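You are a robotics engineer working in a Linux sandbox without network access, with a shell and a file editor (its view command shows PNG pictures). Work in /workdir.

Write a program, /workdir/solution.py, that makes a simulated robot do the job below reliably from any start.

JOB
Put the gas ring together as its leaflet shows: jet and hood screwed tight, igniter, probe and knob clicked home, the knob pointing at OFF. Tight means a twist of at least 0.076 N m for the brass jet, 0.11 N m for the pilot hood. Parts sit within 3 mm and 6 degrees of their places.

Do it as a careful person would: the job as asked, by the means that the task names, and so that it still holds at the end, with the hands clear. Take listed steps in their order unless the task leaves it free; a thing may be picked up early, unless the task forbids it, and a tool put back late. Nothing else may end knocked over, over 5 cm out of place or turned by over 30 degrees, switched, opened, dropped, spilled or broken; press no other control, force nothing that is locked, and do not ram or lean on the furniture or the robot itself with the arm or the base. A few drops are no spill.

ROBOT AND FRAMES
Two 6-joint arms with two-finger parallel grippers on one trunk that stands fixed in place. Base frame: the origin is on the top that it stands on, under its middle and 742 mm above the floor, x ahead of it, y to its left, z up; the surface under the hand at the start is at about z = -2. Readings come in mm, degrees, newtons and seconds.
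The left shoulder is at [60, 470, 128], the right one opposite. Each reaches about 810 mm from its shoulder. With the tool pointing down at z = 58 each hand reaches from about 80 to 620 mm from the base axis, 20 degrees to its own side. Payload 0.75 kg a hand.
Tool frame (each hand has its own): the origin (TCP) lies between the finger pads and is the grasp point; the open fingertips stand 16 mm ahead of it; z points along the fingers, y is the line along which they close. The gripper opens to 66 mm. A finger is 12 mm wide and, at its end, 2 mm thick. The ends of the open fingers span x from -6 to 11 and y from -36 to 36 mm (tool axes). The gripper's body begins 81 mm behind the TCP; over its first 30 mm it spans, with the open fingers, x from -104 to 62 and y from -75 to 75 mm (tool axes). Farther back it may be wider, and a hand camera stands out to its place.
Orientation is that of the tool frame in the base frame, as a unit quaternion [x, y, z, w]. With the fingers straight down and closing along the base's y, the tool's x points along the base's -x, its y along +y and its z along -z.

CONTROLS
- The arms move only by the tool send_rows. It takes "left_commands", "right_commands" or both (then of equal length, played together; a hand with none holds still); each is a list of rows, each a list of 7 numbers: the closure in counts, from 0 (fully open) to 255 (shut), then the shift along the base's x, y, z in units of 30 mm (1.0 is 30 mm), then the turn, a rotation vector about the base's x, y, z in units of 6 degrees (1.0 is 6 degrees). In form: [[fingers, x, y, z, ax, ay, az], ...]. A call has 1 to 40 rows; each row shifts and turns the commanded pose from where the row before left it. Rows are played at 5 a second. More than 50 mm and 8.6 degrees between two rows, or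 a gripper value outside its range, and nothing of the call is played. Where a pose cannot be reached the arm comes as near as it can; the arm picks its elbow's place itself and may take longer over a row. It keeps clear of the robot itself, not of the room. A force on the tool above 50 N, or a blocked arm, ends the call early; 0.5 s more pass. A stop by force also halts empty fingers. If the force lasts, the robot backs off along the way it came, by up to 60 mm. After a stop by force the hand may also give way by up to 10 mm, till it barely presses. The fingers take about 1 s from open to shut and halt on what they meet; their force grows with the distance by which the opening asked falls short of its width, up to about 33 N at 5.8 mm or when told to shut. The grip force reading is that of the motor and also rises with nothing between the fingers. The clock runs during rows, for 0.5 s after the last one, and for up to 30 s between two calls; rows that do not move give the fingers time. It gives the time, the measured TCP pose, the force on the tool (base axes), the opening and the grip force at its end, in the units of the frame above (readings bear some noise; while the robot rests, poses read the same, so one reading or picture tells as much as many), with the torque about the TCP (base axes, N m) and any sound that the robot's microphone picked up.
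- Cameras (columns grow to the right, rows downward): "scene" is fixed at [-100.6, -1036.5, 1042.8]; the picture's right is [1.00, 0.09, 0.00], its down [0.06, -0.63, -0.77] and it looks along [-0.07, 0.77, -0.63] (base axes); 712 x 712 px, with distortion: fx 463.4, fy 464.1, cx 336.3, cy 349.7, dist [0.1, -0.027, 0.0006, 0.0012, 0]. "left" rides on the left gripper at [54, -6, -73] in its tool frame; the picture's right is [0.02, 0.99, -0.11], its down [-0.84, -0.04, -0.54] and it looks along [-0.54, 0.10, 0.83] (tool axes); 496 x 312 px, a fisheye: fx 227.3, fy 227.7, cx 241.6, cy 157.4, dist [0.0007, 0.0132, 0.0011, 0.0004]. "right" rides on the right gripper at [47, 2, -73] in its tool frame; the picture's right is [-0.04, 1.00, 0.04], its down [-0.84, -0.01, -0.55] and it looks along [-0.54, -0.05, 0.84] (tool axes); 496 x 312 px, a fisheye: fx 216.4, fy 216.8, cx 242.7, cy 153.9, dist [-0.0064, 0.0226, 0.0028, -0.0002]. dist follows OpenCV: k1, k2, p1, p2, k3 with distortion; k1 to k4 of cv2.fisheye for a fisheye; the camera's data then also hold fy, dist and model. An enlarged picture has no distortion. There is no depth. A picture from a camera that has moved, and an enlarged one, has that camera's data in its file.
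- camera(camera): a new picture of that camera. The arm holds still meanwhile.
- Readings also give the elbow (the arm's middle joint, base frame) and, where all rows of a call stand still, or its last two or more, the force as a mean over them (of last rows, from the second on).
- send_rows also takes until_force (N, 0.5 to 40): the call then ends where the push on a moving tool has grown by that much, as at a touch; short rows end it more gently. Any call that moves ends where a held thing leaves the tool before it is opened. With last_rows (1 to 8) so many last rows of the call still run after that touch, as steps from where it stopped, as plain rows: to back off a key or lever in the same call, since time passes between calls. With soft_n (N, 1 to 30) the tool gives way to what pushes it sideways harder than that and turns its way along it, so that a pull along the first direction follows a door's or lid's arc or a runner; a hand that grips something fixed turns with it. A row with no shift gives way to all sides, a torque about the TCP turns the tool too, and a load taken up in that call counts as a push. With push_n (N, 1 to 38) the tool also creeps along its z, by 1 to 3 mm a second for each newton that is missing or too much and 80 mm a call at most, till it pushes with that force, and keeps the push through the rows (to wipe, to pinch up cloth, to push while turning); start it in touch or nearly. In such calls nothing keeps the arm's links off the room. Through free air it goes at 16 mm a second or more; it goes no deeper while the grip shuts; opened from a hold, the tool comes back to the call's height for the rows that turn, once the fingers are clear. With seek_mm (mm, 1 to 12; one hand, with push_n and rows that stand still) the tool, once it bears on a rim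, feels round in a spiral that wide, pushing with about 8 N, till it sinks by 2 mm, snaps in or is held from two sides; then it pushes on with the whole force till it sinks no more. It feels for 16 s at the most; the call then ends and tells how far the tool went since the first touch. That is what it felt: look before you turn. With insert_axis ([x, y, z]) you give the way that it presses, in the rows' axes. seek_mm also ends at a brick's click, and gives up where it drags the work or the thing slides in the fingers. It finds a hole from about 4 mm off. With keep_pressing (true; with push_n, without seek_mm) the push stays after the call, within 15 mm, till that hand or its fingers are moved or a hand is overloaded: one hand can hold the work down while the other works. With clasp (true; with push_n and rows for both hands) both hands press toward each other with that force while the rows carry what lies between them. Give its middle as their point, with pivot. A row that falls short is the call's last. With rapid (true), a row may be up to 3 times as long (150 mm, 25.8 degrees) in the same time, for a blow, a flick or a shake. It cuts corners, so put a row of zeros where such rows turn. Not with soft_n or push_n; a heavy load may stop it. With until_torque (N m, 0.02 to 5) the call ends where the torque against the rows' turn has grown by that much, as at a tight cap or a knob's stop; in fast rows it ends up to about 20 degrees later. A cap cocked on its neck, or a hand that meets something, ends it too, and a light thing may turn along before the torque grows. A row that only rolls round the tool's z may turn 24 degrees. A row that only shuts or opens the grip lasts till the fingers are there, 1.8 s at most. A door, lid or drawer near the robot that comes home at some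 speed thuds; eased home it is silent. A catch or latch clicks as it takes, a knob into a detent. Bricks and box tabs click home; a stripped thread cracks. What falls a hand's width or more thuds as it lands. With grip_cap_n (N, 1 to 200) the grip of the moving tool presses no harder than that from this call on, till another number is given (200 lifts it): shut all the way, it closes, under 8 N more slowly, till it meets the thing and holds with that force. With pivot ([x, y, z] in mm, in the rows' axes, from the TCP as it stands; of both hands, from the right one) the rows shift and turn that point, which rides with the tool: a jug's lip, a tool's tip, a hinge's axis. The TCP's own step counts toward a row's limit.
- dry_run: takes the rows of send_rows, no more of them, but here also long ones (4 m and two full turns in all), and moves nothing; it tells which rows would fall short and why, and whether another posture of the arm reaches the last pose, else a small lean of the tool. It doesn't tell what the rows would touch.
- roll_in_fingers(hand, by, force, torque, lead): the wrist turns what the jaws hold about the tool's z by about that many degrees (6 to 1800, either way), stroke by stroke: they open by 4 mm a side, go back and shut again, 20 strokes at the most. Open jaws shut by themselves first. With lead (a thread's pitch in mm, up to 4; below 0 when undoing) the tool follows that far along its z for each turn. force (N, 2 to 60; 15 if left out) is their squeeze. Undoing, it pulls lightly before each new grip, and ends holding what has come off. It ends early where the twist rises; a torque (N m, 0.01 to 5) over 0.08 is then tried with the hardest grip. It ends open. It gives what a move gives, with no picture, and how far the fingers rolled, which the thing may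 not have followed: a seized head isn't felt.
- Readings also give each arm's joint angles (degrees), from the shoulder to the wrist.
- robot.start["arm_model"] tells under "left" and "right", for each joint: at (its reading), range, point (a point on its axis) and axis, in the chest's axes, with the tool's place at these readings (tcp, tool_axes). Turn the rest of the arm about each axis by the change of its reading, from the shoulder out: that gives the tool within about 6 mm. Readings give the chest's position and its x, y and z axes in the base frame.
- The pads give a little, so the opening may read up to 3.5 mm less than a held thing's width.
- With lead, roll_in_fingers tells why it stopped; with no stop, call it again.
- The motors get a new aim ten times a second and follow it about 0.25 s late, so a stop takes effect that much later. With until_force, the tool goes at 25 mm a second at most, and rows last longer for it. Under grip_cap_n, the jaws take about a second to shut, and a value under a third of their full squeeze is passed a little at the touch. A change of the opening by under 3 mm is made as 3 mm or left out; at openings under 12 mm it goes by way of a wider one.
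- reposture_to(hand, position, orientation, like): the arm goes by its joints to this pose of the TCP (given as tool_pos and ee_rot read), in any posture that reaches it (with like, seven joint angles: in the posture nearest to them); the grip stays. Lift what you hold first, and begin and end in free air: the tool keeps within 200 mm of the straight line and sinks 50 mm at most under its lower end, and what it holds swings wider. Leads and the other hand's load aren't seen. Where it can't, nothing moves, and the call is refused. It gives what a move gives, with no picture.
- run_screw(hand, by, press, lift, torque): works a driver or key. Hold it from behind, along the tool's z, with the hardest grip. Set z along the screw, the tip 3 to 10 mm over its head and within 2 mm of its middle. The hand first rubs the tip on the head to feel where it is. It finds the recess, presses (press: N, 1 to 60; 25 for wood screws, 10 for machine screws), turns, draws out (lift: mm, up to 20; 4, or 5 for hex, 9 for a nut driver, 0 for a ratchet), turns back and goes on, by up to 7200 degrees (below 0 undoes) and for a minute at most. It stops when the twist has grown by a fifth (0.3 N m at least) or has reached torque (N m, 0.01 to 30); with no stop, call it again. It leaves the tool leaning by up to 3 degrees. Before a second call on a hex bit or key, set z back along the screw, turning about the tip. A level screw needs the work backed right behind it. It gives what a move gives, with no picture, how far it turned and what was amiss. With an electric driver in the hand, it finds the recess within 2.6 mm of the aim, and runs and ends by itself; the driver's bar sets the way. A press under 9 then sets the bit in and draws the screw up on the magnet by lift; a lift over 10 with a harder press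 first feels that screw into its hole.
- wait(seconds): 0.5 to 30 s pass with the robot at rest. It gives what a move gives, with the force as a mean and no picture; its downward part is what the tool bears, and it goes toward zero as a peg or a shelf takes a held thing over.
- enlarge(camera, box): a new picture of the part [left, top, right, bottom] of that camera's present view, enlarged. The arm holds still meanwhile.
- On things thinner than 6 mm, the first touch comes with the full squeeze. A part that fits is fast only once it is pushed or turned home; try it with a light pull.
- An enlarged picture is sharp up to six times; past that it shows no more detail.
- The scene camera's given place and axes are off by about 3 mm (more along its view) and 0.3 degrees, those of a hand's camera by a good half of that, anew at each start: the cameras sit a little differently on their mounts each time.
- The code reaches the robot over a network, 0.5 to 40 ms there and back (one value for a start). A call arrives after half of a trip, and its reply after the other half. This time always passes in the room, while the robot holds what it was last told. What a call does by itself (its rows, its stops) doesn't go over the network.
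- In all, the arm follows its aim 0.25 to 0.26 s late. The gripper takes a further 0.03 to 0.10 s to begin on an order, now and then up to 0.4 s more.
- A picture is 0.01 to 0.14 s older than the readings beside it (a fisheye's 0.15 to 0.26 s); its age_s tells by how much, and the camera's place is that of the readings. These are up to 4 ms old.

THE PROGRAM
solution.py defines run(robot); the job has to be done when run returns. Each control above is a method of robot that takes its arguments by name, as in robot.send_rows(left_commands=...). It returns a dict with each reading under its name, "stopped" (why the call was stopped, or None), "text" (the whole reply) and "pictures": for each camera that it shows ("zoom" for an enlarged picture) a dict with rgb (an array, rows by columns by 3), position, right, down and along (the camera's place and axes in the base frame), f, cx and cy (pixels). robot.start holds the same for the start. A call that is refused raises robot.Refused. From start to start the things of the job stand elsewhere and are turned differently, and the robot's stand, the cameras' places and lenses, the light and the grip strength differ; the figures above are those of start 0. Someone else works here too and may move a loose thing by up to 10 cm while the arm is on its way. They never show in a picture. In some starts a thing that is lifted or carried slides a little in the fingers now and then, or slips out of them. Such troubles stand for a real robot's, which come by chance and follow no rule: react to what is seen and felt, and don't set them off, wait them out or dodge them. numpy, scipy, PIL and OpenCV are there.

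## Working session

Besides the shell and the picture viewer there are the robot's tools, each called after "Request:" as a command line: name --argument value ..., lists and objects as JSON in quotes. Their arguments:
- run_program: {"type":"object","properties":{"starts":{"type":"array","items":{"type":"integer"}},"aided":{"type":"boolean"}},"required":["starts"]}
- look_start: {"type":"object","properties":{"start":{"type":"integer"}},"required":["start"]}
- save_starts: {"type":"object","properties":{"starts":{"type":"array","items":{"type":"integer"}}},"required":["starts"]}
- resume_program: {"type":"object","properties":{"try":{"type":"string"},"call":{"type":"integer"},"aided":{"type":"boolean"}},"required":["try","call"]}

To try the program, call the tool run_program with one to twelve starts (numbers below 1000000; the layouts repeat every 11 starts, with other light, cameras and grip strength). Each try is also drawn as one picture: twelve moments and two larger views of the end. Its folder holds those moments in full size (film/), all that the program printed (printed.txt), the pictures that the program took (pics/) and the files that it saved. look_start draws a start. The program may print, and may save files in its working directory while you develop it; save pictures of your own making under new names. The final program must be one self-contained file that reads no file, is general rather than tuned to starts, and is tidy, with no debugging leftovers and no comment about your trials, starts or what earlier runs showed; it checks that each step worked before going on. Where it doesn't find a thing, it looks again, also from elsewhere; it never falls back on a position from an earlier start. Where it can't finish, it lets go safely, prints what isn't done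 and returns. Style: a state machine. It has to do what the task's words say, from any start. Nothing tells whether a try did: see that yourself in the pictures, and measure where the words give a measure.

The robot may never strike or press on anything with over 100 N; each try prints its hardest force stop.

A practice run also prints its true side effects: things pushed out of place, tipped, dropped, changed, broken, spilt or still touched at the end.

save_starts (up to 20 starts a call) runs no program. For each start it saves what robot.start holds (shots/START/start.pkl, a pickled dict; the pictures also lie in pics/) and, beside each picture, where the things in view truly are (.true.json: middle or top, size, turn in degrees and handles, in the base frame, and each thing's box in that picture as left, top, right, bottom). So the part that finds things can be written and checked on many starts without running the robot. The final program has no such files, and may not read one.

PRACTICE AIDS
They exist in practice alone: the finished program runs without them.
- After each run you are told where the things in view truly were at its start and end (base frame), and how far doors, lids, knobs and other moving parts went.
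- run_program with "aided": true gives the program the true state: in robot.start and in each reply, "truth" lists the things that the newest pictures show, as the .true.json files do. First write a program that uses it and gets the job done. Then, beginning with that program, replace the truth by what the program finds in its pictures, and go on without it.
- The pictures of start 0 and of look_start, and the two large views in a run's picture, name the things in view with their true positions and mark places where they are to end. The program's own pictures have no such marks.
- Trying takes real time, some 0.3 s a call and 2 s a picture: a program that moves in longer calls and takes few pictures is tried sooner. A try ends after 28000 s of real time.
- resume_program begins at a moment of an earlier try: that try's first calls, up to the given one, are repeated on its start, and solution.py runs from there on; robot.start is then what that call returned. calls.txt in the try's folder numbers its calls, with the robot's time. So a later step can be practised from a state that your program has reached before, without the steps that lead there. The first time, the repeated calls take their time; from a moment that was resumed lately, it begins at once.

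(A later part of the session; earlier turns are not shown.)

Request:
run_program --starts '[1,13,18,3]'

```text
start 1: the program ran to its end; ended at 1530 s after 1603 calls; force stops 0; side effects: none; picture: runs/025_start1/film.png
truly, at the start (base frame, mm): gas ring body middle [115.0, 240.0, 20.0], turned 8.0 degrees; air collar middle [411.0, 597.0, 11.0], turned 152.0 degrees; burner dish middle [226.0, 563.0, 3.0], turned 110.0 degrees; burner cross middle [517.0, 574.0, 14.0], turned -82.0 degrees; burner head middle [442.0, 387.0, 1.0], turned 19.0 degrees; burner head middle [338.0, 244.0, 1.0], turned 8.0 degrees; burner head middle [256.0, -25.0, 1.0], turned -100.0 degrees; burner head middle [361.0, 310.0, 1.0], turned 82.0 degrees; pan support middle [333.0, 1.0, 45.0], turned -90.0 degrees; pan support middle [382.0, 1.0, 45.0], turned -90.0 degrees; pan support middle [431.0, 2.0, 45.0], turned -90.0 degrees; pan support middle [480.0, 2.0, 45.0], turned -90.0 degrees; brass jet middle [112.0, 16.0, -1.0], turned -18.0 degrees; pilot hood middle [389.0, 406.0, -1.0], turned -10.0 degrees; spark igniter middle [368.0, -85.0, 30.0], turned -90.0 degrees; flame probe middle [446.0, -85.0, 30.0], turned -90.0 degrees
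truly, at the end (base frame, mm): gas ring body middle [116.0, 240.0, 20.0], turned 8.0 degrees; air collar middle [83.0, 227.0, 51.0], turned 6.0 degrees; burner dish middle [83.0, 227.0, 37.0], turned 10.0 degrees; burner cross middle [83.0, 227.0, 83.0], turned -176.0 degrees; burner head middle [80.0, 267.0, 91.0], turned -78.0 degrees; burner head middle [43.0, 225.0, 91.0], turned -31.0 degrees; burner head middle [85.0, 187.0, 91.0], turned 173.0 degrees; burner head middle [123.0, 230.0, 91.0], turned -82.0 degrees; pan support middle [219.0, 439.0, -3.0], turned -109.0 degrees; pan support middle [381.0, 3.0, 45.0], turned -91.0 degrees; pan support middle [430.0, 3.0, 45.0], turned -91.0 degrees; pan support middle [479.0, 2.0, 45.0], turned -91.0 degrees; brass jet middle [83.0, 227.0, 49.0], turned 60.0 degrees; pilot hood middle [83.0, 227.0, 105.0], turned -118.0 degrees; spark igniter middle [63.0, 201.0, 61.0], turned -50.0 degrees; flame probe middle [109.0, 208.0, 61.0], turned -113.0 degrees
      [1603 send_rows] ['stops so far: 1']
Not done: support, support, support, support, knob.

start 13: the program ran to its end; ended at 1849 s after 1946 calls; force stops 0; side effects: none; picture: runs/025_start13/film.png
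truly, at the start (base frame, mm): gas ring body middle [246.0, 96.0, 18.0], turned 87.0 degrees; air collar middle [240.0, 343.0, 9.0], turned 47.0 degrees; burner dish middle [302.0, 493.0, 2.0], turned 61.0 degrees; burner cross middle [506.0, 434.0, 12.0], turned 135.0 degrees; burner head middle [407.0, 153.0, -1.0], turned -64.0 degrees; burner head middle [432.0, 267.0, -1.0], turned 100.0 degrees; burner head middle [490.0, 278.0, -1.0], turned -155.0 degrees; burner head middle [494.0, 178.0, -1.0], turned -50.0 degrees; pan support middle [331.0, -142.0, 42.0], turned -90.0 degrees; pan support middle [378.0, -142.0, 42.0], turned -90.0 degrees; pan support middle [425.0, -141.0, 42.0], turned -90.0 degrees; pan support middle [472.0, -141.0, 42.0], turned -90.0 degrees; brass jet middle [204.0, -133.0, -2.0], turned 15.0 degrees; pilot hood middle [86.0, 33.0, -3.0], turned -137.0 degrees; spark igniter middle [364.0, -224.0, 27.0], turned -90.0 degrees; flame probe middle [443.0, -198.0, 25.0], turned 78.0 degrees
truly, at the end (base frame, mm): gas ring body middle [246.0, 97.0, 18.0], turned 87.0 degrees; air collar middle [252.0, 64.0, 47.0], turned -6.0 degrees; burner dish middle [252.0, 63.0, 34.0], turned -21.0 degrees; burner cross middle [252.0, 64.0, 78.0], turned 82.0 degrees; burner head middle [289.0, 58.0, 86.0], turned 121.0 degrees; burner head middle [213.0, 69.0, 86.0], turned 58.0 degrees; burner head middle [246.0, 26.0, 86.0], turned 95.0 degrees; burner head middle [257.0, 102.0, 86.0], turned -169.0 degrees; pan support middle [30.0, 213.0, -5.0], turned 31.0 degrees; pan support middle [281.0, -76.0, 1.0], turned -167.0 degrees; pan support middle [200.0, 122.0, 66.0], turned 132.0 degrees; pan support middle [465.0, -149.0, 41.0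], turned -90.0 degrees; brass jet middle [252.0, 64.0, 45.0], turned -5.0 degrees; pilot hood middle [252.0, 64.0, 99.0], turned 3.0 degrees; spark igniter middle [272.0, 40.0, 57.0], turned -34.0 degrees; flame probe middle [275.0, 84.0, 57.0], turned 46.0 degrees
> finish 1913 1816.1 2040
Not done: support, support, support, knob.

start 18: the program ran to its end; ended at 887 s after 752 calls; force stops 0; side effects: ring body is still touched; picture: runs/025_start18/film.png
truly, at the start (base frame, mm): gas ring body middle [232.0, 142.0, 24.0], turned -96.0 degrees; air collar middle [414.0, 455.0, 15.0], turned 95.0 degrees; burner dish middle [248.0, 400.0, 7.0], turned -80.0 degrees; burner cross middle [479.0, 385.0, 18.0], turned -97.0 degrees; burner head middle [437.0, 203.0, 5.0], turned -101.0 degrees; burner head middle [479.0, 168.0, 5.0], turned -51.0 degrees; burner head middle [457.0, 58.0, 5.0], turned -75.0 degrees; burner head middle [132.0, -285.0, 5.0], turned -55.0 degrees; pan support middle [295.0, -139.0, 48.0], turned -92.0 degrees; pan support middle [343.0, -141.0, 48.0], turned -92.0 degrees; pan support middle [391.0, -143.0, 48.0], turned -92.0 degrees; pan support middle [439.0, -145.0, 48.0], turned -92.0 degrees; brass jet middle [201.0, -187.0, 3.0], turned 173.0 degrees; pilot hood middle [491.0, -225.0, 3.0], turned 93.0 degrees; spark igniter middle [325.0, -225.0, 33.0], turned -92.0 degrees; flame probe middle [423.0, -215.0, 31.0], turned -34.0 degrees
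truly, at the end (base frame, mm): gas ring body middle [133.0, 111.0, 47.0], turned -16.0 degrees; air collar middle [414.0, 455.0, 15.0], turned 95.0 degrees; burner dish middle [248.0, 400.0, 7.0], turned -80.0 degrees; burner cross middle [479.0, 385.0, 18.0], turned -97.0 degrees; burner head middle [437.0, 203.0, 5.0], turned -101.0 degrees; burner head middle [479.0, 168.0, 5.0], turned -51.0 degrees; burner head middle [457.0, 58.0, 5.0], turned -75.0 degrees; burner head middle [132.0, -285.0, 5.0], turned -55.0 degrees; pan support middle [292.0, -142.0, 48.0], turned -92.0 degrees; pan support middle [341.0, -144.0, 48.0], turned -92.0 degrees; pan support middle [389.0, -146.0, 48.0], turned -92.0 degrees; pan support middle [437.0, -148.0, 48.0], turned -92.0 degrees; brass jet middle [100.0, 121.0, 76.0], turned 73.0 degrees; spark igniter middle [74.0, 111.0, 95.0], turned -74.0 degrees; flame probe middle [421.0, -218.0, 31.0], turned -34.0 degrees; gas knob middle [445.0, -20.0, 7.0], turned -92.0 degrees
> finish 751 877.5 1248
Not done: igniter, probe, collar, dish, cross, head, head, head, head, hood, support, support, support, support, knob.

start 3: the program ran to its end; ended at 3060 s after 3713 calls; force stops 0; side effects: ring probe is still touched; picture: runs/025_start3/film.png
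truly, at the start (base frame, mm): gas ring body middle [217.0, 177.0, 23.0], turned 84.0 degrees; air collar middle [483.0, 529.0, 14.0], turned 162.0 degrees; burner dish middle [254.0, 463.0, 6.0], turned 70.0 degrees; burner cross middle [447.0, 420.0, 17.0], turned -104.0 degrees; burner head middle [416.0, 243.0, 4.0], turned 58.0 degrees; burner head middle [112.0, -73.0, 4.0], turned 59.0 degrees; burner head middle [473.0, 53.0, 4.0], turned 10.0 degrees; burner head middle [428.0, 325.0, 4.0], turned -95.0 degrees; pan support middle [291.0, -116.0, 47.0], turned 21.0 degrees; pan support middle [338.0, -86.0, 47.0], turned -80.0 degrees; pan support middle [385.0, -77.0, 47.0], turned -80.0 degrees; pan support middle [433.0, -69.0, 47.0], turned -80.0 degrees; brass jet middle [179.0, -31.0, 2.0], turned 47.0 degrees; pilot hood middle [375.0, 167.0, 2.0], turned 68.0 degrees; spark igniter middle [331.0, -157.0, 30.0], turned 19.0 degrees; flame probe middle [413.0, -143.0, 30.0], turned -142.0 degrees
truly, at the end (base frame, mm): gas ring body middle [212.0, 186.0, 23.0], turned 85.0 degrees; air collar middle [483.0, 529.0, 14.0], turned 162.0 degrees; burner dish middle [254.0, 463.0, 6.0], turned 70.0 degrees; burner cross middle [447.0, 420.0, 17.0], turned -104.0 degrees; burner head middle [416.0, 243.0, 4.0], turned 58.0 degrees; burner head middle [112.0, -73.0, 4.0], turned 59.0 degrees; burner head middle [473.0, 53.0, 4.0], turned 10.0 degrees; burner head middle [428.0, 325.0, 4.0], turned -95.0 degrees; pan support middle [291.0, -117.0, 47.0], turned 21.0 degrees; pan support middle [338.0, -86.0, 47.0], turned -80.0 degrees; pan support middle [385.0, -78.0, 47.0], turned -80.0 degrees; pan support middle [433.0, -70.0, 47.0], turned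 -80.0 degrees; brass jet middle [217.0, 151.0, 50.0], turned -149.0 degrees; pilot hood middle [375.0, 167.0, 2.0], turned 68.0 degrees; spark igniter middle [238.0, 127.0, 63.0], turned 13.0 degrees; flame probe middle [242.0, 171.0, 86.0], turned 44.0 degrees

-
```

```bash
cd /workdir && ls && ls runs | tail -20 && wc -l src/*.py dev/*.py && cat solution.py
```

```text
dev
pics
runs
shots
solution.py
src
start0
tools
loose10.pkl
loose13.pkl
loose16.pkl
loose18.pkl
loose3.pkl
loose4.pkl
loose6.pkl
loose8.pkl
loose9.pkl
sv0.pkl
sv1.pkl
sv10.pkl
sv13.pkl
sv16.pkl
sv18.pkl
sv3.pkl
sv4.pkl
sv6.pkl
sv8.pkl
sv9.pkl
   123 src/a_geom.py
   362 src/b_models.py
   287 src/c_vision.py
   171 src/d_arm.py
   178 src/e_plan.py
   172 src/f_scene.py
    96 src/g_route.py
   478 src/h_job.py
    55 dev/arm1.py
    16 dev/cal14.py
    30 dev/cal14b.py
    31 dev/cal7.py
    22 dev/det.py
    27 dev/dry.py
    25 dev/exp1.py
     6 dev/exp2.py
    18 dev/exp3.py
    10 dev/exp4.py
    47 dev/fitbody.py
    24 dev/fitfinger.py
    66 dev/fitparts.py
     6 dev/full.py
   129 dev/hooks.py
    21 dev/id1.py
    21 dev/id2.py
    23 dev/id3.py
    10 dev/kin1.py
    40 dev/kin2.py
    71 dev/lib0.py
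  1881 dev/main.py
     6 dev/mktruth.py
   318 dev/old_job.py
    25 dev/ortho.py
    16 dev/t.py
    36 dev/tune.py
   153 dev/vis0.py
  5000 total
import sys; sys.path.insert(0,'/workdir/dev')
from hooks import *
@quiet
def run(robot):
    hook_fits();UNTIL[0]=lambda job,state:job.robot.last['time']>LIMIT
    Job(Spy(robot)).run()
LIMIT=3000
```

```bash
cd /workdir && cat src/h_job.py
```

```text
# ----------------------------------------------------------------- the job

# Where a hand stands for the survey: distance from its shoulder, heading toward the middle, outward tilt.
SURVEY = [(200, -12, 8), (200, 32, 8), (200, 75, 8), (350, 72, 8), (510, 62, 12), (510, 42, 12),
          (350, 45, 8), (450, 22, 8), (340, 12, 8), (430, -10, 8)]
SURE = 0.57  # a part with a lower score gets a closer look
PROBES = [(0, 0), (0, 0), (1.4, 0), (-1.4, 0), (0, 1.4), (0, -1.4)]  # where to aim in the tries at a seat
MARGIN = 1.5  # of the twist that is felt over the one that is asked for
MAX_MOVES = 16  # for one step
MAX_SURVEYS = 3  # for one step
MAX_TROUBLES = 30


class Job:
    """The state machine.  Each state is a method that returns the next state.

    survey > calibrate > take_stock > plan > approach > take > carry > seat > fasten > release > check > plan ... > finish
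    A part that is not where it should be leads to search, any other Trouble to recover.
    """

    def __init__(self, robot):
        self.robot = robot
        self.arms = [Arm(robot, "left"), Arm(robot, "right")]
        self.arm = self.arms[0]  # the one at work
        self.parked = set()
        self.scene = Scene()
        self.pictures = []  # of the table, since it last changed
        self.step = self.part = self.move = None
        self.grasp = None  # the tool's pose on the part while that is held
        self.fastened = False
        self.twists = []  # read while screwing
        self.counts = Counter()  # of what has been tried in this step

    def run(self):
        state, troubles = self.survey, 0
        while state:
            try:
                self.trace(state)  #DBG
                state = state()
            except (Trouble, self.robot.Refused) as trouble:
                print(f"{state.__name__}: {trouble}")
                troubles += 1
                state = self.recover if troubles < MAX_TROUBLES else self.finish

    def count(self, what):
        self.counts[what] += 1
        return self.counts[what]

    # ---- moving

    def park(self, arm):
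        if arm not in self.parked:
            home = shift(290, np.copysign(490, arm.shoulder[1]), 230) @ DOWN
            arm.follow(find_path(arm, home, self.scene.terrain(), np.zeros((0, 3))))
            self.parked.add(arm)

    def travel(self, arm, goal):
        self.park(self.arms[arm is self.arms[0]])
        self.parked.discard(arm)
        self.arm = arm
        if self.grasp is None:
            arm.follow(find_path(arm, goal, self.scene.terrain(), np.zeros((0, 3))))
        else:
            arm.follow(find_path(arm, goal, self.scene.terrain(self.part), apply(inv(self.grasp), self.part.kind.skin)))
        if norm((arm.tool - goal)[:3, 3]) > 8:
            arm.glide(goal, 25)
        if norm((arm.tool - goal)[:3, 3]) > 20:
            raise Trouble(f"the {arm.side} hand did not get to its place")

    def back_out(self):
        """Draw the open fingers back from a part."""
        arm = self.arm
        arm.creep(arm.tool @ shift(z=-STAND_OFF), -arm.tool[:3, 2], PAD, (10, 12))

    # ---- looking

    @property
    def held_pose(self):
        return self.arm.tool @ inv(self.grasp)

    def look_round(self, point):
        """Near pictures of a place from several sides."""
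        terrain = self.scene.terrain()
        for distances in ((170, 220), (280, 340)):
            tools, arm = max(((viewpoints(arm, point, distances, terrain), arm) for arm in self.arms), key=lambda item: len(item[0]))
            if len(tools) > 8:
                break
        pictures = []
        arm.set_jaws(66)
        for T in varied(arm, tools, 3):
            self.travel(arm, T)
            pictures += [*arm.panorama(), arm.picture(point, 75)]
        return pictures

    def see_seat(self, i):
        """Measure the body, and then the piece that carries a seat, from where the hand is."""
        scene = self.scene
        screens = [] if self.grasp is None else [(self.part.kind.shape, self.held_pose)]
        picture = self.arm.picture(scene.seat_of(i)[:3, 3], 85)
        for reach, turns in ((8, [0]), (45, range(-16, 17, 2))):
            start = picture.search(scene.assembly, scene.body @ rz(turns), reach, screens)[0][1]
            prior = scene.body if len(turns) == 1 else shift(z=scene.table - start[2, 3]) @ start
            fit = picture.fit(scene.assembly, prior, spread(prior, (reach, reach, 0.3), (0.05, 0.05, reach / 20)), start, screens, 9)
            print("   body", round(fit.score, 2), err(scene.body, fit.pose))  #DBG
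            if fit.score > 0.42:
                break
        else:
            raise Trouble("the body is not where it was")
        scene.put(None, fit.pose)
        base = scene.base_of(i)
        shape, pose = scene.piece(base)
        screens += [scene.piece(k) for k in scene.mounted if k != base]
        fit = picture.fit(shape, pose, spread(pose, (1.2, 1.2, 0.1), (0.05, 0.05, 0.2 if base is None else 3)), None, screens, 9)
        print("   base", round(fit.score, 2), err(pose, fit.pose))  #DBG
        if fit.score > 0.4:
            scene.put(base, fit.pose)

    def see_held(self):
        """Measure how the part sits in the fingers; it may have slid or swung."""
        arm, kind = self.arm, self.part.kind
        picture = arm.picture(apply(self.held_pose, [kind.shape.middle])[0], kind.shape.radius + 14)
        pads = picture.tool @ shift(*PAD)
        guesses = pads @ ry([0, -7, 7, -14, 14, -22, 22]) @ shift(*-PAD) @ inv(self.grasp)
        degrees = (4, 4, 2) if kind.name == "dish" else (0.6, 2.5, 2 if kind.name == "knob" or kind.round else 0.6)
        fit = picture.match(kind, guesses, 8, (2, 0.7, 1), degrees, pads)
        print("   held", round(fit.score, 2), round(arm.width, 1), err(inv(fit.pose) @ pads, self.grasp @ shift(*PAD)))  #DBG
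        if fit.score > 0.35:
            self.grasp = inv(fit.pose) @ picture.tool
        return fit.score > 0.35

    def holding(self):
        """Whether the part is in the fingers, by their opening and, for a thin one, by sight."""
        width = self.part.kind.widths[self.move.style]
        if width < 6:
            return self.arm.width < width + 3 and self.see_held()
        return -4.5 < self.arm.width - width < 2

    def see_part(self, reach):
        """Measure the part where it lies; tells whether it was seen."""
        part, kind = self.part, self.part.kind
        picture = self.arm.picture(part.middle, kind.shape.radius + reach)
        flat = part.seat is None and part.bottom < self.scene.table + 4 and kind.name not in RACKED
        middle = shift(*part.middle)
        turns = [0, -5, 5, -10, 10] if len(kind.attitudes(part.pose)) > 1 else [0]
        fit = picture.match(kind, middle @ rz(turns) @ inv(middle) @ part.pose, reach, (reach, reach, 1.2 if flat else 2),
                            (0.4, 0.4, 6) if flat else (2.5, 2.5, 6), screens=self.scene.screens(part))
        colour = picture.share(kind.colour, apply(fit.pose, kind.core))
        print("   part", round(fit.score, 2), round(colour, 2), err(part.pose, fit.pose))  #DBG
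        if fit.score > 0.4 and colour > 0.2:
            part.pose = fit.pose
        return part.pose is fit.pose

    # ---- states: finding things

    def survey(self):
        """Take pictures of the whole table with both hands."""
        aside = (0, -9, 5)[(self.count("surveys") - 1) % 3]
        for arm in self.arms[::-1]:
            arm.set_jaws(66)
            pictures = []
            for radius, heading, tilt in SURVEY:
                way = shift(*arm.shoulder[:2]) @ rz(-np.sign(arm.shoulder[1]) * (heading + aside))
                self.travel(arm, way @ shift(radius - 4 * abs(aside), 0, 265) @ ry(-tilt) @ DOWN)
                pictures += arm.panorama()
            arm.table_tint = table_tint(pictures)
            self.pictures += pictures
        return self.calibrate if self.scene.body is None else self.take_stock

    def calibrate(self):
        """Look at the body from many postures to learn each arm's errors and the gas ring's size."""
        shape = body_shape()
        found = find_body(shape, self.pictures[::4])
        if found.score < 0.55:
            raise Trouble("the gas ring's body is not in sight")
        body, sightings = shift(z=-found.pose[2, 3]) @ level(found.pose), []
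        middle = apply(body, [shape.middle])[0]
        for arm in self.arms:
            tools = viewpoints(arm, middle, (200, 260), self.scene.terrain())
            if len(tools) < 40:
                tools = viewpoints(arm, middle, (220, 280, 340, 400), self.scene.terrain())
            for T in varied(arm, tools, 8):
                self.travel(arm, T)
                picture = arm.picture(middle, 160)
                sightings.append((picture, locate(picture, shape, body, 70)))
        body, scale, error = calibrate(self.arms, sightings, body)
        print("   calibrated", np.array([scale, error]), np.array([fit.score for _, fit in sightings]))  #DBG
        self.pictures += [picture for picture, _ in sightings]
        for _ in range(2):
            sightings = [(picture, resight(picture, shape, body, scale)) for picture, _ in sightings]
            body, scale, error = calibrate(self.arms, sightings, body)
        print("   calibrated", np.array([scale, error]), np.array([fit.score for _, fit in sightings]), log(body))  #DBG
        if error > 1.5:
            raise Trouble("the pictures of the body do not agree")
        for picture in self.pictures:
            picture.update()
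        self.scene.body = body
        self.scene.set_scale(scale)
        return self.take_stock

    def take_stock(self):
        """Find the parts in the survey's pictures and chart the rest of the table."""
        scene = self.scene
        scene.review(self.pictures)
        scene.take_stock(self.pictures)
        scene.draw_chart(self.pictures)
        doubtful = [part for part in scene.loose if part.score < SURE]
        for part in doubtful:
            if part.score < SURE and part in scene.loose:
                self.pictures += self.look_round(part.middle)
                scene.review(self.pictures)
        if doubtful:
            scene.take_stock(self.pictures)
            scene.draw_chart(self.pictures)
        lacking = any(scene.lacking(name) for name in scene.kinds)
        return self.survey if lacking and self.counts["surveys"] < 2 else self.plan

    def search(self):
        """Look for a part round the place where it was last, and failing that on the whole table."""
        scene, part = self.scene, self.part
        scene.loose.remove(part)
        self.part = None
        self.pictures = self.look_round(part.middle)
        scene.review(self.pictures)
        scene.take_stock(self.pictures)
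        return self.survey if any(scene.lacking(name) for name in scene.kinds) else self.plan

    # ---- states: one step of the leaflet

    def plan(self):
        """Choose the next part, its seat, the arm and the grasp."""
        scene = self.scene
        self.pictures = []
        if not scene.todo:
            return self.finish
        name = STEPS[scene.todo[0]].name
        if not scene.parts(name):
            return self.survey if self.counts["surveys"] < MAX_SURVEYS else self.finish
        options = []
        for part in [self.part] if self.part in scene.parts(name) else scene.parts(name):
            router = Router(scene, self.arms, part)
            step = self.step if self.step in scene.todo else router.hardest_seat()
            move = router.next_move(step)
            options += [(move, part, step)] * (move is not None)
        if not options or self.count("moves") > MAX_MOVES:
            print(f"plan: no way is left to get the {name} to its seat")
            return self.finish
        self.move, self.part, self.step = min(options, key=lambda option: option[0].cost)
        print("PLAN", name, self.step, "cost", round(self.move.cost, 1), "LR"[self.move.side], "to", self.move.seat, self.move.final, "lean", round(angle_deg((self.part.pose @ self.move.intent)[:3, 2], -UP)), self.part.pose[:3, 3], self.move.target[:3, 3])  #DBG
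        return self.approach

    def approach(self):
        """Bring the open hand before the part and look at it from there."""
        arm, part = self.arms[self.move.side], self.part
        planned = part.pose
        arm.set_jaws(part.kind.opening)
        self.travel(arm, part.pose @ self.move.intent @ shift(z=-STAND_OFF))
        if not self.see_part(20):
            return self.search
        change = log(inv(planned) @ part.pose)
        if norm(change[:3]) > 10 or norm(change[3:]) > 10 * DEG:
            return self.plan
        arm.glide(part.pose @ self.move.intent @ shift(z=8 - STAND_OFF))
        return self.take if self.see_part(8) else self.search

    def take(self):
        """Go in, grip, and lift the part unless it already sits where it is to be fastened."""
        arm, part, move = self.arm, self.part, self.move
        kind, goal = part.kind, part.pose @ move.intent
        left = arm.creep(goal, goal[:3, 2], PAD, (2, 12))
        print("   at part", round(left, 1), err(goal, arm.tool), arm.force)  #DBG
        if left < 3:
            arm.jaws(0)
            self.grasp = move.intent @ exp(log(inv(goal) @ arm.tool) * (1, 0, 1, 0, 1, 0))
        if self.grasp is None or not self.holding():
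            print(f"take: the fingers missed the {kind.name}")
            self.grasp = None
            part.penalties[move.side, move.style] += 1.5
            arm.jaws(kind.opening)
            self.back_out()
            return self.plan
        self.see_held()
        if part.seat == move.seat and move.final and (kind.name in TWISTS or kind.name in CLICKS and self.count("pushes") % 3):
            return self.fasten
        part.seat, part.penalties[:], self.fastened = None, 0, False
        arm.creep(shift(z=kind.depth + 6) @ arm.tool, UP, PAD, (6, 8))
        return self.carry

    def carry(self):
        """Bring the part over the place where it is to go."""
        arm, kind, move = self.arm, self.part.kind, self.move
        targets = move.target @ kind.turns
        costs = hold_costs(arm, targets @ move.intent, kind.opening, kind.hover, self.scene.terrain(self.part))
        rolls = arm.joints(targets @ self.grasp)[:, 5]
        costs = np.minimum(costs, 50) + arm.strain(targets @ self.grasp)
        costs += rolls if move.final and kind.name in TWISTS else 0.1 * abs(rolls - arm.q[5])
        self.move = move._replace(target=targets[costs.argmin()])
        self.travel(arm, shift(z=kind.hover) @ self.move.target @ self.grasp)
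        if not self.holding():
            raise Trouble(f"the {kind.name} has left the fingers")
        return self.set_down if move.seat is None else self.seat

    def set_down(self):
        """Stand the part on the table for a new grasp."""
        arm = self.arm
        self.see_held()
        goal, foot = self.move.target @ self.grasp, inv(self.grasp)[:3, 3]
        arm.glide(shift(z=18) @ goal)
        arm.creep(shift(z=3) @ goal, -UP, foot, (2, 6))
        arm.creep(shift(z=-3) @ goal, -UP, foot, (1.5, 1.5), 0.2, 3.5)
        print("   set", err(self.move.target, self.held_pose), arm.force)  #DBG
        return self.release

    def seat(self):
        """Look, let the part down into its seat, and look again; try anew where it has not gone in."""
        arm, kind, scene, i = self.arm, self.part.kind, self.scene, self.move.seat
        arm.sounds.clear()
        for probe in PROBES:
            self.see_held()
            self.see_seat(i)
            goal = shift(*probe) @ kind.nearest(scene.seat_of(i), self.move.target) @ self.grasp
            foot = inv(self.grasp)[:3, 3]
            if np.isinf(arm.strain(goal)) and np.isinf(arm.strain(shift(z=kind.hover) @ goal)):
                break
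            far = norm((goal - arm.tool)[:2, 3]) > 14
            arm.glide(shift(z=kind.hover - 3 * (not far)) @ goal)
            if far:
                continue
            arm.creep(shift(z=kind.depth) @ goal, -UP, foot, (2, 6))
            print("   entry", err(goal @ inv(self.grasp), self.held_pose), arm.force)  #DBG
            arm.creep(shift(z=-3 if kind.proud else -0.3) @ goal, -UP, foot, (2.5, 4), 0.2)
            print("   down", err(goal @ inv(self.grasp), self.held_pose), arm.force, arm.sounds)  #DBG
            if not self.holding():
                break
            self.see_held()
            misfit = scene.misfit(i, self.held_pose)
            print("   SEAT", kind.name, np.array(misfit))  #DBG
            if misfit.high < (kind.proud + kind.depth) / 2 + 0.5 and misfit.aside < 3.5:
                return self.fasten if self.move.final and square(kind, self.grasp) else self.release
            arm.creep(shift(z=kind.hover - misfit.high) @ arm.tool, UP, PAD, (6, 10))
        raise Trouble(f"the {kind.name} did not go into its seat")

    def fasten(self):
        """Screw or push the part home."""
        name = self.part.kind.name
        if name in TWISTS:
            self.fastened = self.screw(TWISTS[name])
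        elif name in CLICKS:
            self.fastened = self.fastened or self.click()
        else:
            self.fastened = True
        if name == "knob" and self.fastened:
            self.point_knob()
        return self.release

    def screw(self, twist):
        """One stroke of the wrist, with a grip that slips before the thread can strip; tells whether the part is tight."""
        arm, stiff = self.arm, 0
        grip = 19 if self.count("strokes") < 7 else 33
        while arm.q[5] < UPPER_LIMITS[5] - 16 * DEG:
            free = np.median([0.04] * 5 + self.twists)
            arm.roll(4 if stiff else 16, grip)
            self.twists.append(arm.twist)
            stiff = stiff + 1 if arm.twist - free > 0.055 else 0
            if stiff: print("   stiff", round(arm.q[5] / DEG), np.array([free, arm.twist]), grip, np.array(self.scene.misfit(self.step, self.held_pose)), arm.force)  #DBG
            if arm.twist - free > MARGIN * twist:
                for _ in range(2):
                    arm.roll(0.4, grip)
                    self.twists.append(arm.twist)
                print("   tight?", np.array(self.twists[-3:]))  #DBG
                if np.mean(self.twists[-3:]) - free > MARGIN * twist:
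                    return True
            grip += 3 * (stiff > 1)
        print("   stroke", np.round(np.array(self.twists[-19:]) * 100).astype(int), np.array(self.scene.misfit(self.step, self.held_pose)), arm.force)  #DBG
        return False

    def click(self):
        """Push the part until it is heard to snap in."""
        arm = self.arm
        for _ in range(16):
            if arm.heard_click() or arm.force[2] > 38 or self.scene.misfit(self.step, self.held_pose).high < -4:
                break
            arm.press(3)
            print("   press", np.array(self.scene.misfit(self.step, self.held_pose)), arm.force, arm.sounds)  #DBG
        return arm.heard_click()

    def point_knob(self):
        """Turn the knob until its mark points at OFF."""
        arm = self.arm
        arm.unload()
        for _ in range(4):
            self.see_held()
            error = self.scene.misfit(self.step, self.held_pose).turn_deg
            print("   knob", round(error, 1), arm.twist)  #DBG
            if abs(error) < 1.5 or abs(arm.q[5] + error * DEG) > UPPER_LIMITS[5]:
                break
            arm.roll(error)

    def release(self):
        """Take the push off, open the fingers and draw them back."""
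        arm, part = self.arm, self.part
        arm.set_jaws(0 if self.holding() else arm.width)
        arm.unload()
        part.pose, part.seat = self.held_pose, self.move.seat
        self.grasp = None
        arm.jaws(min(part.kind.opening, part.kind.widths[self.move.style] + 14))
        self.back_out()
        return self.check if self.fastened else self.plan

    def check(self):
        """See that the part sits in its place; only then is the step done."""
        scene, part = self.scene, self.part
        self.see_seat(self.step)
        part.pose = part.kind.nearest(scene.seat_of(self.step), part.pose)
        if not self.see_part(8):
            return self.search
        misfit = scene.misfit(self.step, part.pose)
        print("   CHECK", part.kind.name, np.array(misfit), [round(log(T)[5] / DEG, 1) for i, T in scene.mounted.items() if i in (3, 5)])  #DBG
        if misfit.aside < 2.5 and misfit.high < 2.3 and misfit.tilt_deg < 5 and abs(misfit.turn_deg) < 4.5:
            scene.loose.remove(part)
            scene.put(self.step, scene.seat_of(self.step) @ rz(misfit.turn_deg))
            self.counts.clear()
            self.twists.clear()
        return self.plan

    # ---- states: trouble and the end

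    def recover(self):
        """Get clear, find the body again, and go on from what the hand holds."""
        arm, scene = self.arm, self.scene
        if scene.body is None:
            return self.survey if self.counts["surveys"] < MAX_SURVEYS else self.finish
        lost = self.grasp is not None and not self.holding()
        if lost:
            self.part.pose, self.part.seat, self.grasp = shift(*arm.tool[:2, 3], scene.table), None, None
        arm.glide(arm.tool_at(raised(arm, arm.tool, max(arm.tool[2, 3], scene.table + 170), REACH)))
        if lost:
            return self.search
        self.find_body_again()
        if self.grasp is None:
            if self.part in scene.loose:
                self.part.penalties[self.move.side, self.move.style] += 1.5
            return self.plan
        router = Router(scene, self.arms, self.part)
        move = router.next_move(self.step, self.move) if self.count("recoveries") % 2 else None
        move = move or router.next_move(self.step, self.move, set_down=True)
        self.move = move or self.move
        return self.carry if move else self.finish

    def find_body_again(self):
        arm, scene = self.arm, self.scene
        for T in varied(arm, viewpoints(arm, scene.centre, (300, 360), Terrain(Terrain.uncharted() + 40, FIXTURES)), 3):
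            self.travel(arm, T)
            picture = arm.picture(scene.centre, 230)
            fit = max(locate(picture, scene.assembly, scene.body, 30), find_body(scene.assembly, [picture]), key=lambda f: f.score)
            prior = shift(z=scene.table - fit.pose[2, 3]) @ level(fit.pose)
            fit = picture.fit(scene.assembly, prior, spread(prior, (10, 10, 0.3), (0.05, 0.05, 3)), fit.pose)
            print("   body again", round(fit.score, 2), err(scene.body, fit.pose))  #DBG
            if fit.score > 0.5:
                scene.put(None, fit.pose)
                return

    def finish(self):
        """Put down what is still held, take the hands away and say what is left to do."""
        with suppress(Trouble, self.robot.Refused):
            if self.grasp is not None:
                self.arm.creep(shift(z=self.scene.table - self.held_pose[2, 3]) @ self.arm.tool, -UP, PAD, (3, 8))
        with suppress(Trouble, self.robot.Refused):
            if self.grasp is not None:
                self.release()
        for arm in self.arms:
            with suppress(Trouble, self.robot.Refused):
                self.park(arm)
        left = ", ".join(STEPS[i].name for i in self.scene.todo)
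        print(f"Not done: {left}." if left else "The gas ring is assembled.")


def run(robot):
    Job(robot).run()
```

```bash
cd /workdir && cat src/a_geom.py src/d_arm.py
```

```text
"""Assemble the gas ring with two soft arms.

The program is a state machine (class Job).  It rests on four layers:
models of the parts, edge-based vision that fits these models to pictures,
arms that calibrate themselves against the gas ring's body, and a planner
that picks grasps and paths on a height map of the table.
Lengths are in mm, angles in radians unless a name says otherwise.
"""
import itertools
from collections import Counter, namedtuple
from contextlib import suppress
from functools import cache, cached_property, partial

import cv2
import numpy as np
from numpy.linalg import inv, norm
from scipy import ndimage
from scipy.optimize import least_squares
from scipy.spatial import ConvexHull
from scipy.spatial.transform import Rotation

DEG = np.pi / 180
UP = np.array([0.0, 0.0, 1.0])


class Trouble(Exception):
    """A step did not work out."""


# ---------------------------------------------------------------- geometry

def turn(axis, angle):
    """Poses (4 x 4) turned about axis 0, 1 or 2; angle may be an array."""
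    T = np.zeros(np.shape(angle) + (4, 4)) + np.eye(4)
    i, j = (axis + 1) % 3, (axis + 2) % 3
    T[..., i, i] = T[..., j, j] = np.cos(angle)
    T[..., j, i] = np.sin(angle)
    T[..., i, j] = -T[..., j, i]
    return T


def rx(degrees):
    return turn(0, np.multiply(degrees, DEG))


def ry(degrees):
    return turn(1, np.multiply(degrees, DEG))


def rz(degrees):
    return turn(2, np.multiply(degrees, DEG))


def shift(x=0.0, y=0.0, z=0.0):
    T = np.eye(4)
    T[:3, 3] = x, y, z
    return T


def exp(x):
    """The pose for a shift and a rotation vector."""
    T = shift(*x[:3])
    T[:3, :3] = cv2.Rodrigues(np.array(x[3:], float))[0]
    return T


def log(T):
    return np.r_[T[:3, 3], Rotation.from_matrix(T[:3, :3]).as_rotvec()]


def apply(T, points):
    """Points (n x 3) carried by one pose or by a stack of poses."""
    return np.asarray(points) @ np.swapaxes(T[..., :3, :3], -1, -2) + T[..., None, :3, 3]


def angle_deg(a, b):
    return np.arccos(np.clip(np.sum(a * b, -1), -1, 1)) / DEG


def level(T):
    """The pose set upright."""
    return shift(*T[:3, 3]) @ turn(2, np.arctan2(T[1, 0], T[0, 0]))


WORLD = np.eye(4)
DOWN = ry(180)

# -------------------------------------------------------------- kinematics

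UPPER_ARM = (59.55, 0.0, 300.0)
FOREARM = 300.0
HAND = 199.72
LOWER_LIMITS = np.array([-170, -90, 30, -120, 20, -168]) * DEG
UPPER_LIMITS = np.array([170, 66, 165, 120, 122, 168]) * DEG


def links(shoulder, q):
    """Elbow frame and tool pose for joint angles q (..., 6)."""
    q = np.moveaxis(np.asarray(q), -1, 0)
    elbow = shift(*shoulder) @ turn(2, q[0]) @ turn(1, q[1]) @ shift(*UPPER_ARM) @ turn(1, q[2] - np.pi / 2)
    wrist = elbow @ shift(FOREARM) @ turn(0, q[3]) @ turn(1, q[4]) @ turn(0, q[5])
    return elbow, wrist @ shift(HAND) @ ry(90)


def solve(shoulder, T):
    """Joint angles (elbow up) for tool poses; a pose out of reach gives a straight elbow."""
    w = T[..., :3, 3] - HAND * T[..., :3, 2] - shoulder
    a, b, d = norm(UPPER_ARM), FOREARM, norm(w, axis=-1)
    kink = np.arctan2(UPPER_ARM[0], UPPER_ARM[2])
    q0 = np.arctan2(w[..., 1], w[..., 0])
    q1 = np.arccos(w[..., 2] / d) - kink - np.arccos(np.clip((a * a + d * d - b * b) / (2 * a * d), -1, 1))
    q2 = kink + np.arccos(np.clip((d * d - a * a - b * b) / (2 * a * b), -1, 1))
    M = turn(1, np.pi / 2 - q1 - q2) @ turn(2, -q0) @ T @ ry(-90)
    return np.stack([q0, q1, q2, np.arctan2(M[..., 1, 0], -M[..., 2, 0]),
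                     np.arccos(np.clip(M[..., 0, 0], -1, 1)), np.arctan2(M[..., 0, 1], M[..., 0, 2])], -1)


def jacobian(shoulder, q):
    """Shift and turn of the tool (base axes) for each joint."""
    T = links(shoulder, q)[1]
    D = (links(shoulder, q + 1e-6 * np.eye(6))[1] - T) / 1e-6
    W = D[:, :3, :3] @ T[:3, :3].T
    return np.vstack([D[:, :3, 3].T, W[:, 2, 1], W[:, 0, 2], W[:, 1, 0]])
# -------------------------------------------------------------------- arms

SLACK = np.array([0.2, 0.9, 0.45, 0.18, 0.28, 0.18]) * DEG  # half the joints' friction band
STIFFNESS = np.array([100.0, 205, 200, 30, 100, 6]) * 1000  # N mm per radian
TOUCH = 9.5  # N: an upward force that the joints' friction does not explain
FULL_GRIP = 200  # N: lifts the cap on the grip


class Arm:
    """One arm with its gripper and camera.

    q holds the joint angles as read, aim those that are commanded.  The true
    angles differ from q by constant offsets, which calibration finds.
    """

    def __init__(self, robot, side):
        self.robot, self.side = robot, side
        start = robot.start
        self.shoulder = np.add(start["arm_model"][side]["point"][1], np.round(start["chest position"]))
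        self.offsets, self.stand = np.zeros(6), np.eye(4)
        self.mounts_read = []
        self.calm = True
        self.closure, self.grip = 0.0, FULL_GRIP
        self.sounds = set()
        self.note(start)
        self.aim = self.q
        self.lens = start["pictures"][side]
        self.mount = self.given_mount = inv(self.tool) @ camera_pose(self.lens)

    def note(self, reply):
        T = shift(*reply[self.side + "_tool_pos"])
        T[:3, :3] = Rotation.from_quat(reply[self.side + "_ee_rot"]).as_matrix()
        self.q = solve(self.shoulder, T)
        self.width = reply[self.side + "_width"]
        self.force = np.array(reply[self.side + "_ft_force"])
        self.twist = -T[:3, 2] @ reply[self.side + "_ft_torque"]  # against a clockwise roll
        self.sounds |= {word for word in ("click", "snap") if word in reply["text"]}

    def heard_click(self):
        return bool(self.sounds)

    def tool_at(self, q):
        return self.stand @ links(self.shoulder, q + self.offsets)[1]

    @property
    def tool(self):
        return self.tool_at(self.q)

    def joints(self, T):
        return solve(self.shoulder, inv(self.stand) @ T) - self.offsets

    def strain(self, T):
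        """A cost of tool poses: infinite out of reach, high near the joints' limits or the mast."""
        q = self.joints(T)
        out = (T[..., :3, 3] - HAND * T[..., :3, 2] - self.shoulder)[..., :2]
        along = np.clip(-out @ self.shoulder[:2] / (out * out).sum(-1), 0, 1)
        mast = norm(self.shoulder[:2] + along[..., None] * out, axis=-1, keepdims=True)
        room = np.concatenate([np.minimum(q - LOWER_LIMITS, UPPER_LIMITS - q) / DEG, (mast - 75) / 2], -1)
        return np.where(room.min(-1) < 0, np.inf, np.clip(1 - room / 15, 0, 1).sum(-1))

    def zoom(self, centre, half):
        """A picture of a square of the camera's view."""
        if not self.calm:
            self.note(self.robot.wait(seconds=0.5))
            self.calm = True
        size = np.array(self.lens["rgb"].shape[1::-1])
        half = np.clip(half, 42, size[1] / 2)
        centre = np.clip(centre, half, size - half)
        data = self.robot.enlarge(camera=self.side, box=np.r_[centre - half, centre + half].tolist())["pictures"]["zoom"]
        self.mounts_read.append(log(inv(links(self.shoulder, self.q)[1]) @ camera_pose(data)))
        return Picture(data, self)

    def picture(self, point, radius):
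        """A picture of the ball of that radius round a point."""
        X = apply(inv(self.tool @ self.mount), [point])[0]
        aside = norm(X[:2]) + 1e-9
        centre = X[:2] / aside * np.arctan2(aside, X[2]) * self.lens["f"] + (self.lens["cx"], self.lens["cy"])
        return self.zoom(centre, np.arctan2(radius, norm(X)) * self.lens["f"])

    def panorama(self):
        """A wide picture, and overlapping sharper ones of what lies beyond the fingertips."""
        return [self.zoom((self.lens["cx"] + aside, 0), half) for aside, half in ((0, np.inf), (-95, 72), (0, 88), (95, 72))]

    def command(self, aim):
        """The pose to command so that the arm sags to these joint angles."""
        reach = norm((links(self.shoulder, aim)[1] @ shift(z=-130))[:2, 3] - self.shoulder[:2])
        return links(self.shoulder, aim - np.array([0, reach / 310, 0.4, 0, 0, 0]) * DEG)[1]

    def play(self, aims, grip=FULL_GRIP):
        """Command these joint angles one after the other."""
        rows = []
        for aim in aims:
            A, B = self.command(self.aim), self.command(aim)
            step = np.r_[(B - A)[:3, 3] / 30, log(B @ inv(A))[3:] / (6 * DEG)]
            n = int(max(norm(step[:3]) / 1.65, norm(step[3:]) / 1.42)) + 1
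            rows += [[self.closure, *(step / n).round(5).tolist()]] * n
            self.aim = aim
        for i in range(0, len(rows), 40):
            options = {} if grip == self.grip else {"grip_cap_n": grip}
            reply = self.robot.send_rows(**{self.side + "_commands": rows[i:i + 40]}, **options)
            self.grip = grip
            self.note(reply)
            self.calm = False
            if reply["stopped"]:
                self.aim = self.q
                raise Trouble(f"the {self.side} arm was stopped: {reply['stopped']}")

    def rest(self):
        self.play([self.aim])

    def set_jaws(self, opening):
        self.closure = float(np.clip(255 * (1 - opening / 66), 0, 255))

    def jaws(self, opening):
        self.set_jaws(opening)
        self.rest()

    def follow(self, path):
        """Go through joint angles in free air, leading each joint by its friction."""
        aims, start, q, lead = [], self.q, self.q, np.clip(self.aim - self.q, -SLACK, SLACK)
        for goal in path:
            lead = np.clip(lead + 5 * (goal - q), -SLACK, SLACK)
            aims.append(goal + lead)
            q = goal
        self.play(aims + aims[-1:])
        dragged = (abs(lead) >= SLACK) & (abs(self.q - start) > SLACK)
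        self.aim = self.q + np.where(dragged, lead, np.clip(self.aim - self.q, -SLACK, SLACK))

    def line(self, start, end, pace):
        """Joint angles along a straight line between two tool poses."""
        move = log(inv(start) @ end)
        n = int(max(norm(move[:3]) / pace, norm(move[3:]) / (8 * DEG))) + 1
        return self.joints(np.array([start @ exp(move * k / n) for k in range(1, n + 1)]))

    def glide(self, T, pace=15):
        self.follow(self.line(self.tool, T, pace))

    def nudge(self, step, twist, tip):
        """Shift the command, and turn it about the point tip (tool frame)."""
        J = jacobian(self.shoulder, self.q + self.offsets)
        self.play([self.aim + np.linalg.solve(J, np.r_[step - np.cross(twist, self.tool[:3, :3] @ tip), twist])])

    def creep(self, goal, way, tip, pace=(2, 10), gain=0.5, lag=22.0):
        """Go along the unit vector way to a tool pose in short steps that keep the point tip on its line.

        Ends early where the hand bears on something or lags that far behind.  Gives the distance that is left.
        """
        behind = 0.0
        error = (goal - self.tool)[:3] @ np.r_[tip, 1]
        while error @ way > 0.6 and behind < lag and (self.force[2] < TOUCH or way[2] > 0):
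            left = error @ way
            step = min(np.clip(0.35 * left, *pace), max(left, 1.0))
            self.nudge(gain * (error - left * way) + step * way, 0.7 * gain * log(goal @ inv(self.tool))[3:], tip)
            error = (goal - self.tool)[:3] @ np.r_[tip, 1]
            behind = max(0.0, behind + step - 1.3 * (left - error @ way))
        return error @ way

    def press(self, force):
        """Shift the command so that the hand bears down harder by about that many newtons."""
        self.play([self.aim - jacobian(self.shoulder, self.q)[2] * force / STIFFNESS])

    def unload(self):
        for _ in range(6):
            if self.force[2] < 8:
                break
            self.press(0.6 * (3 - self.force[2]))

    def roll(self, degrees, grip=FULL_GRIP):
        """Turn the wrist alone; clockwise, as seen along the fingers, is above 0."""
        steps = np.linspace(0, degrees * DEG, int(abs(degrees) / 8.2) + 2)[1:]
        self.play(self.aim + steps[:, None] * np.eye(6)[5], grip)
```

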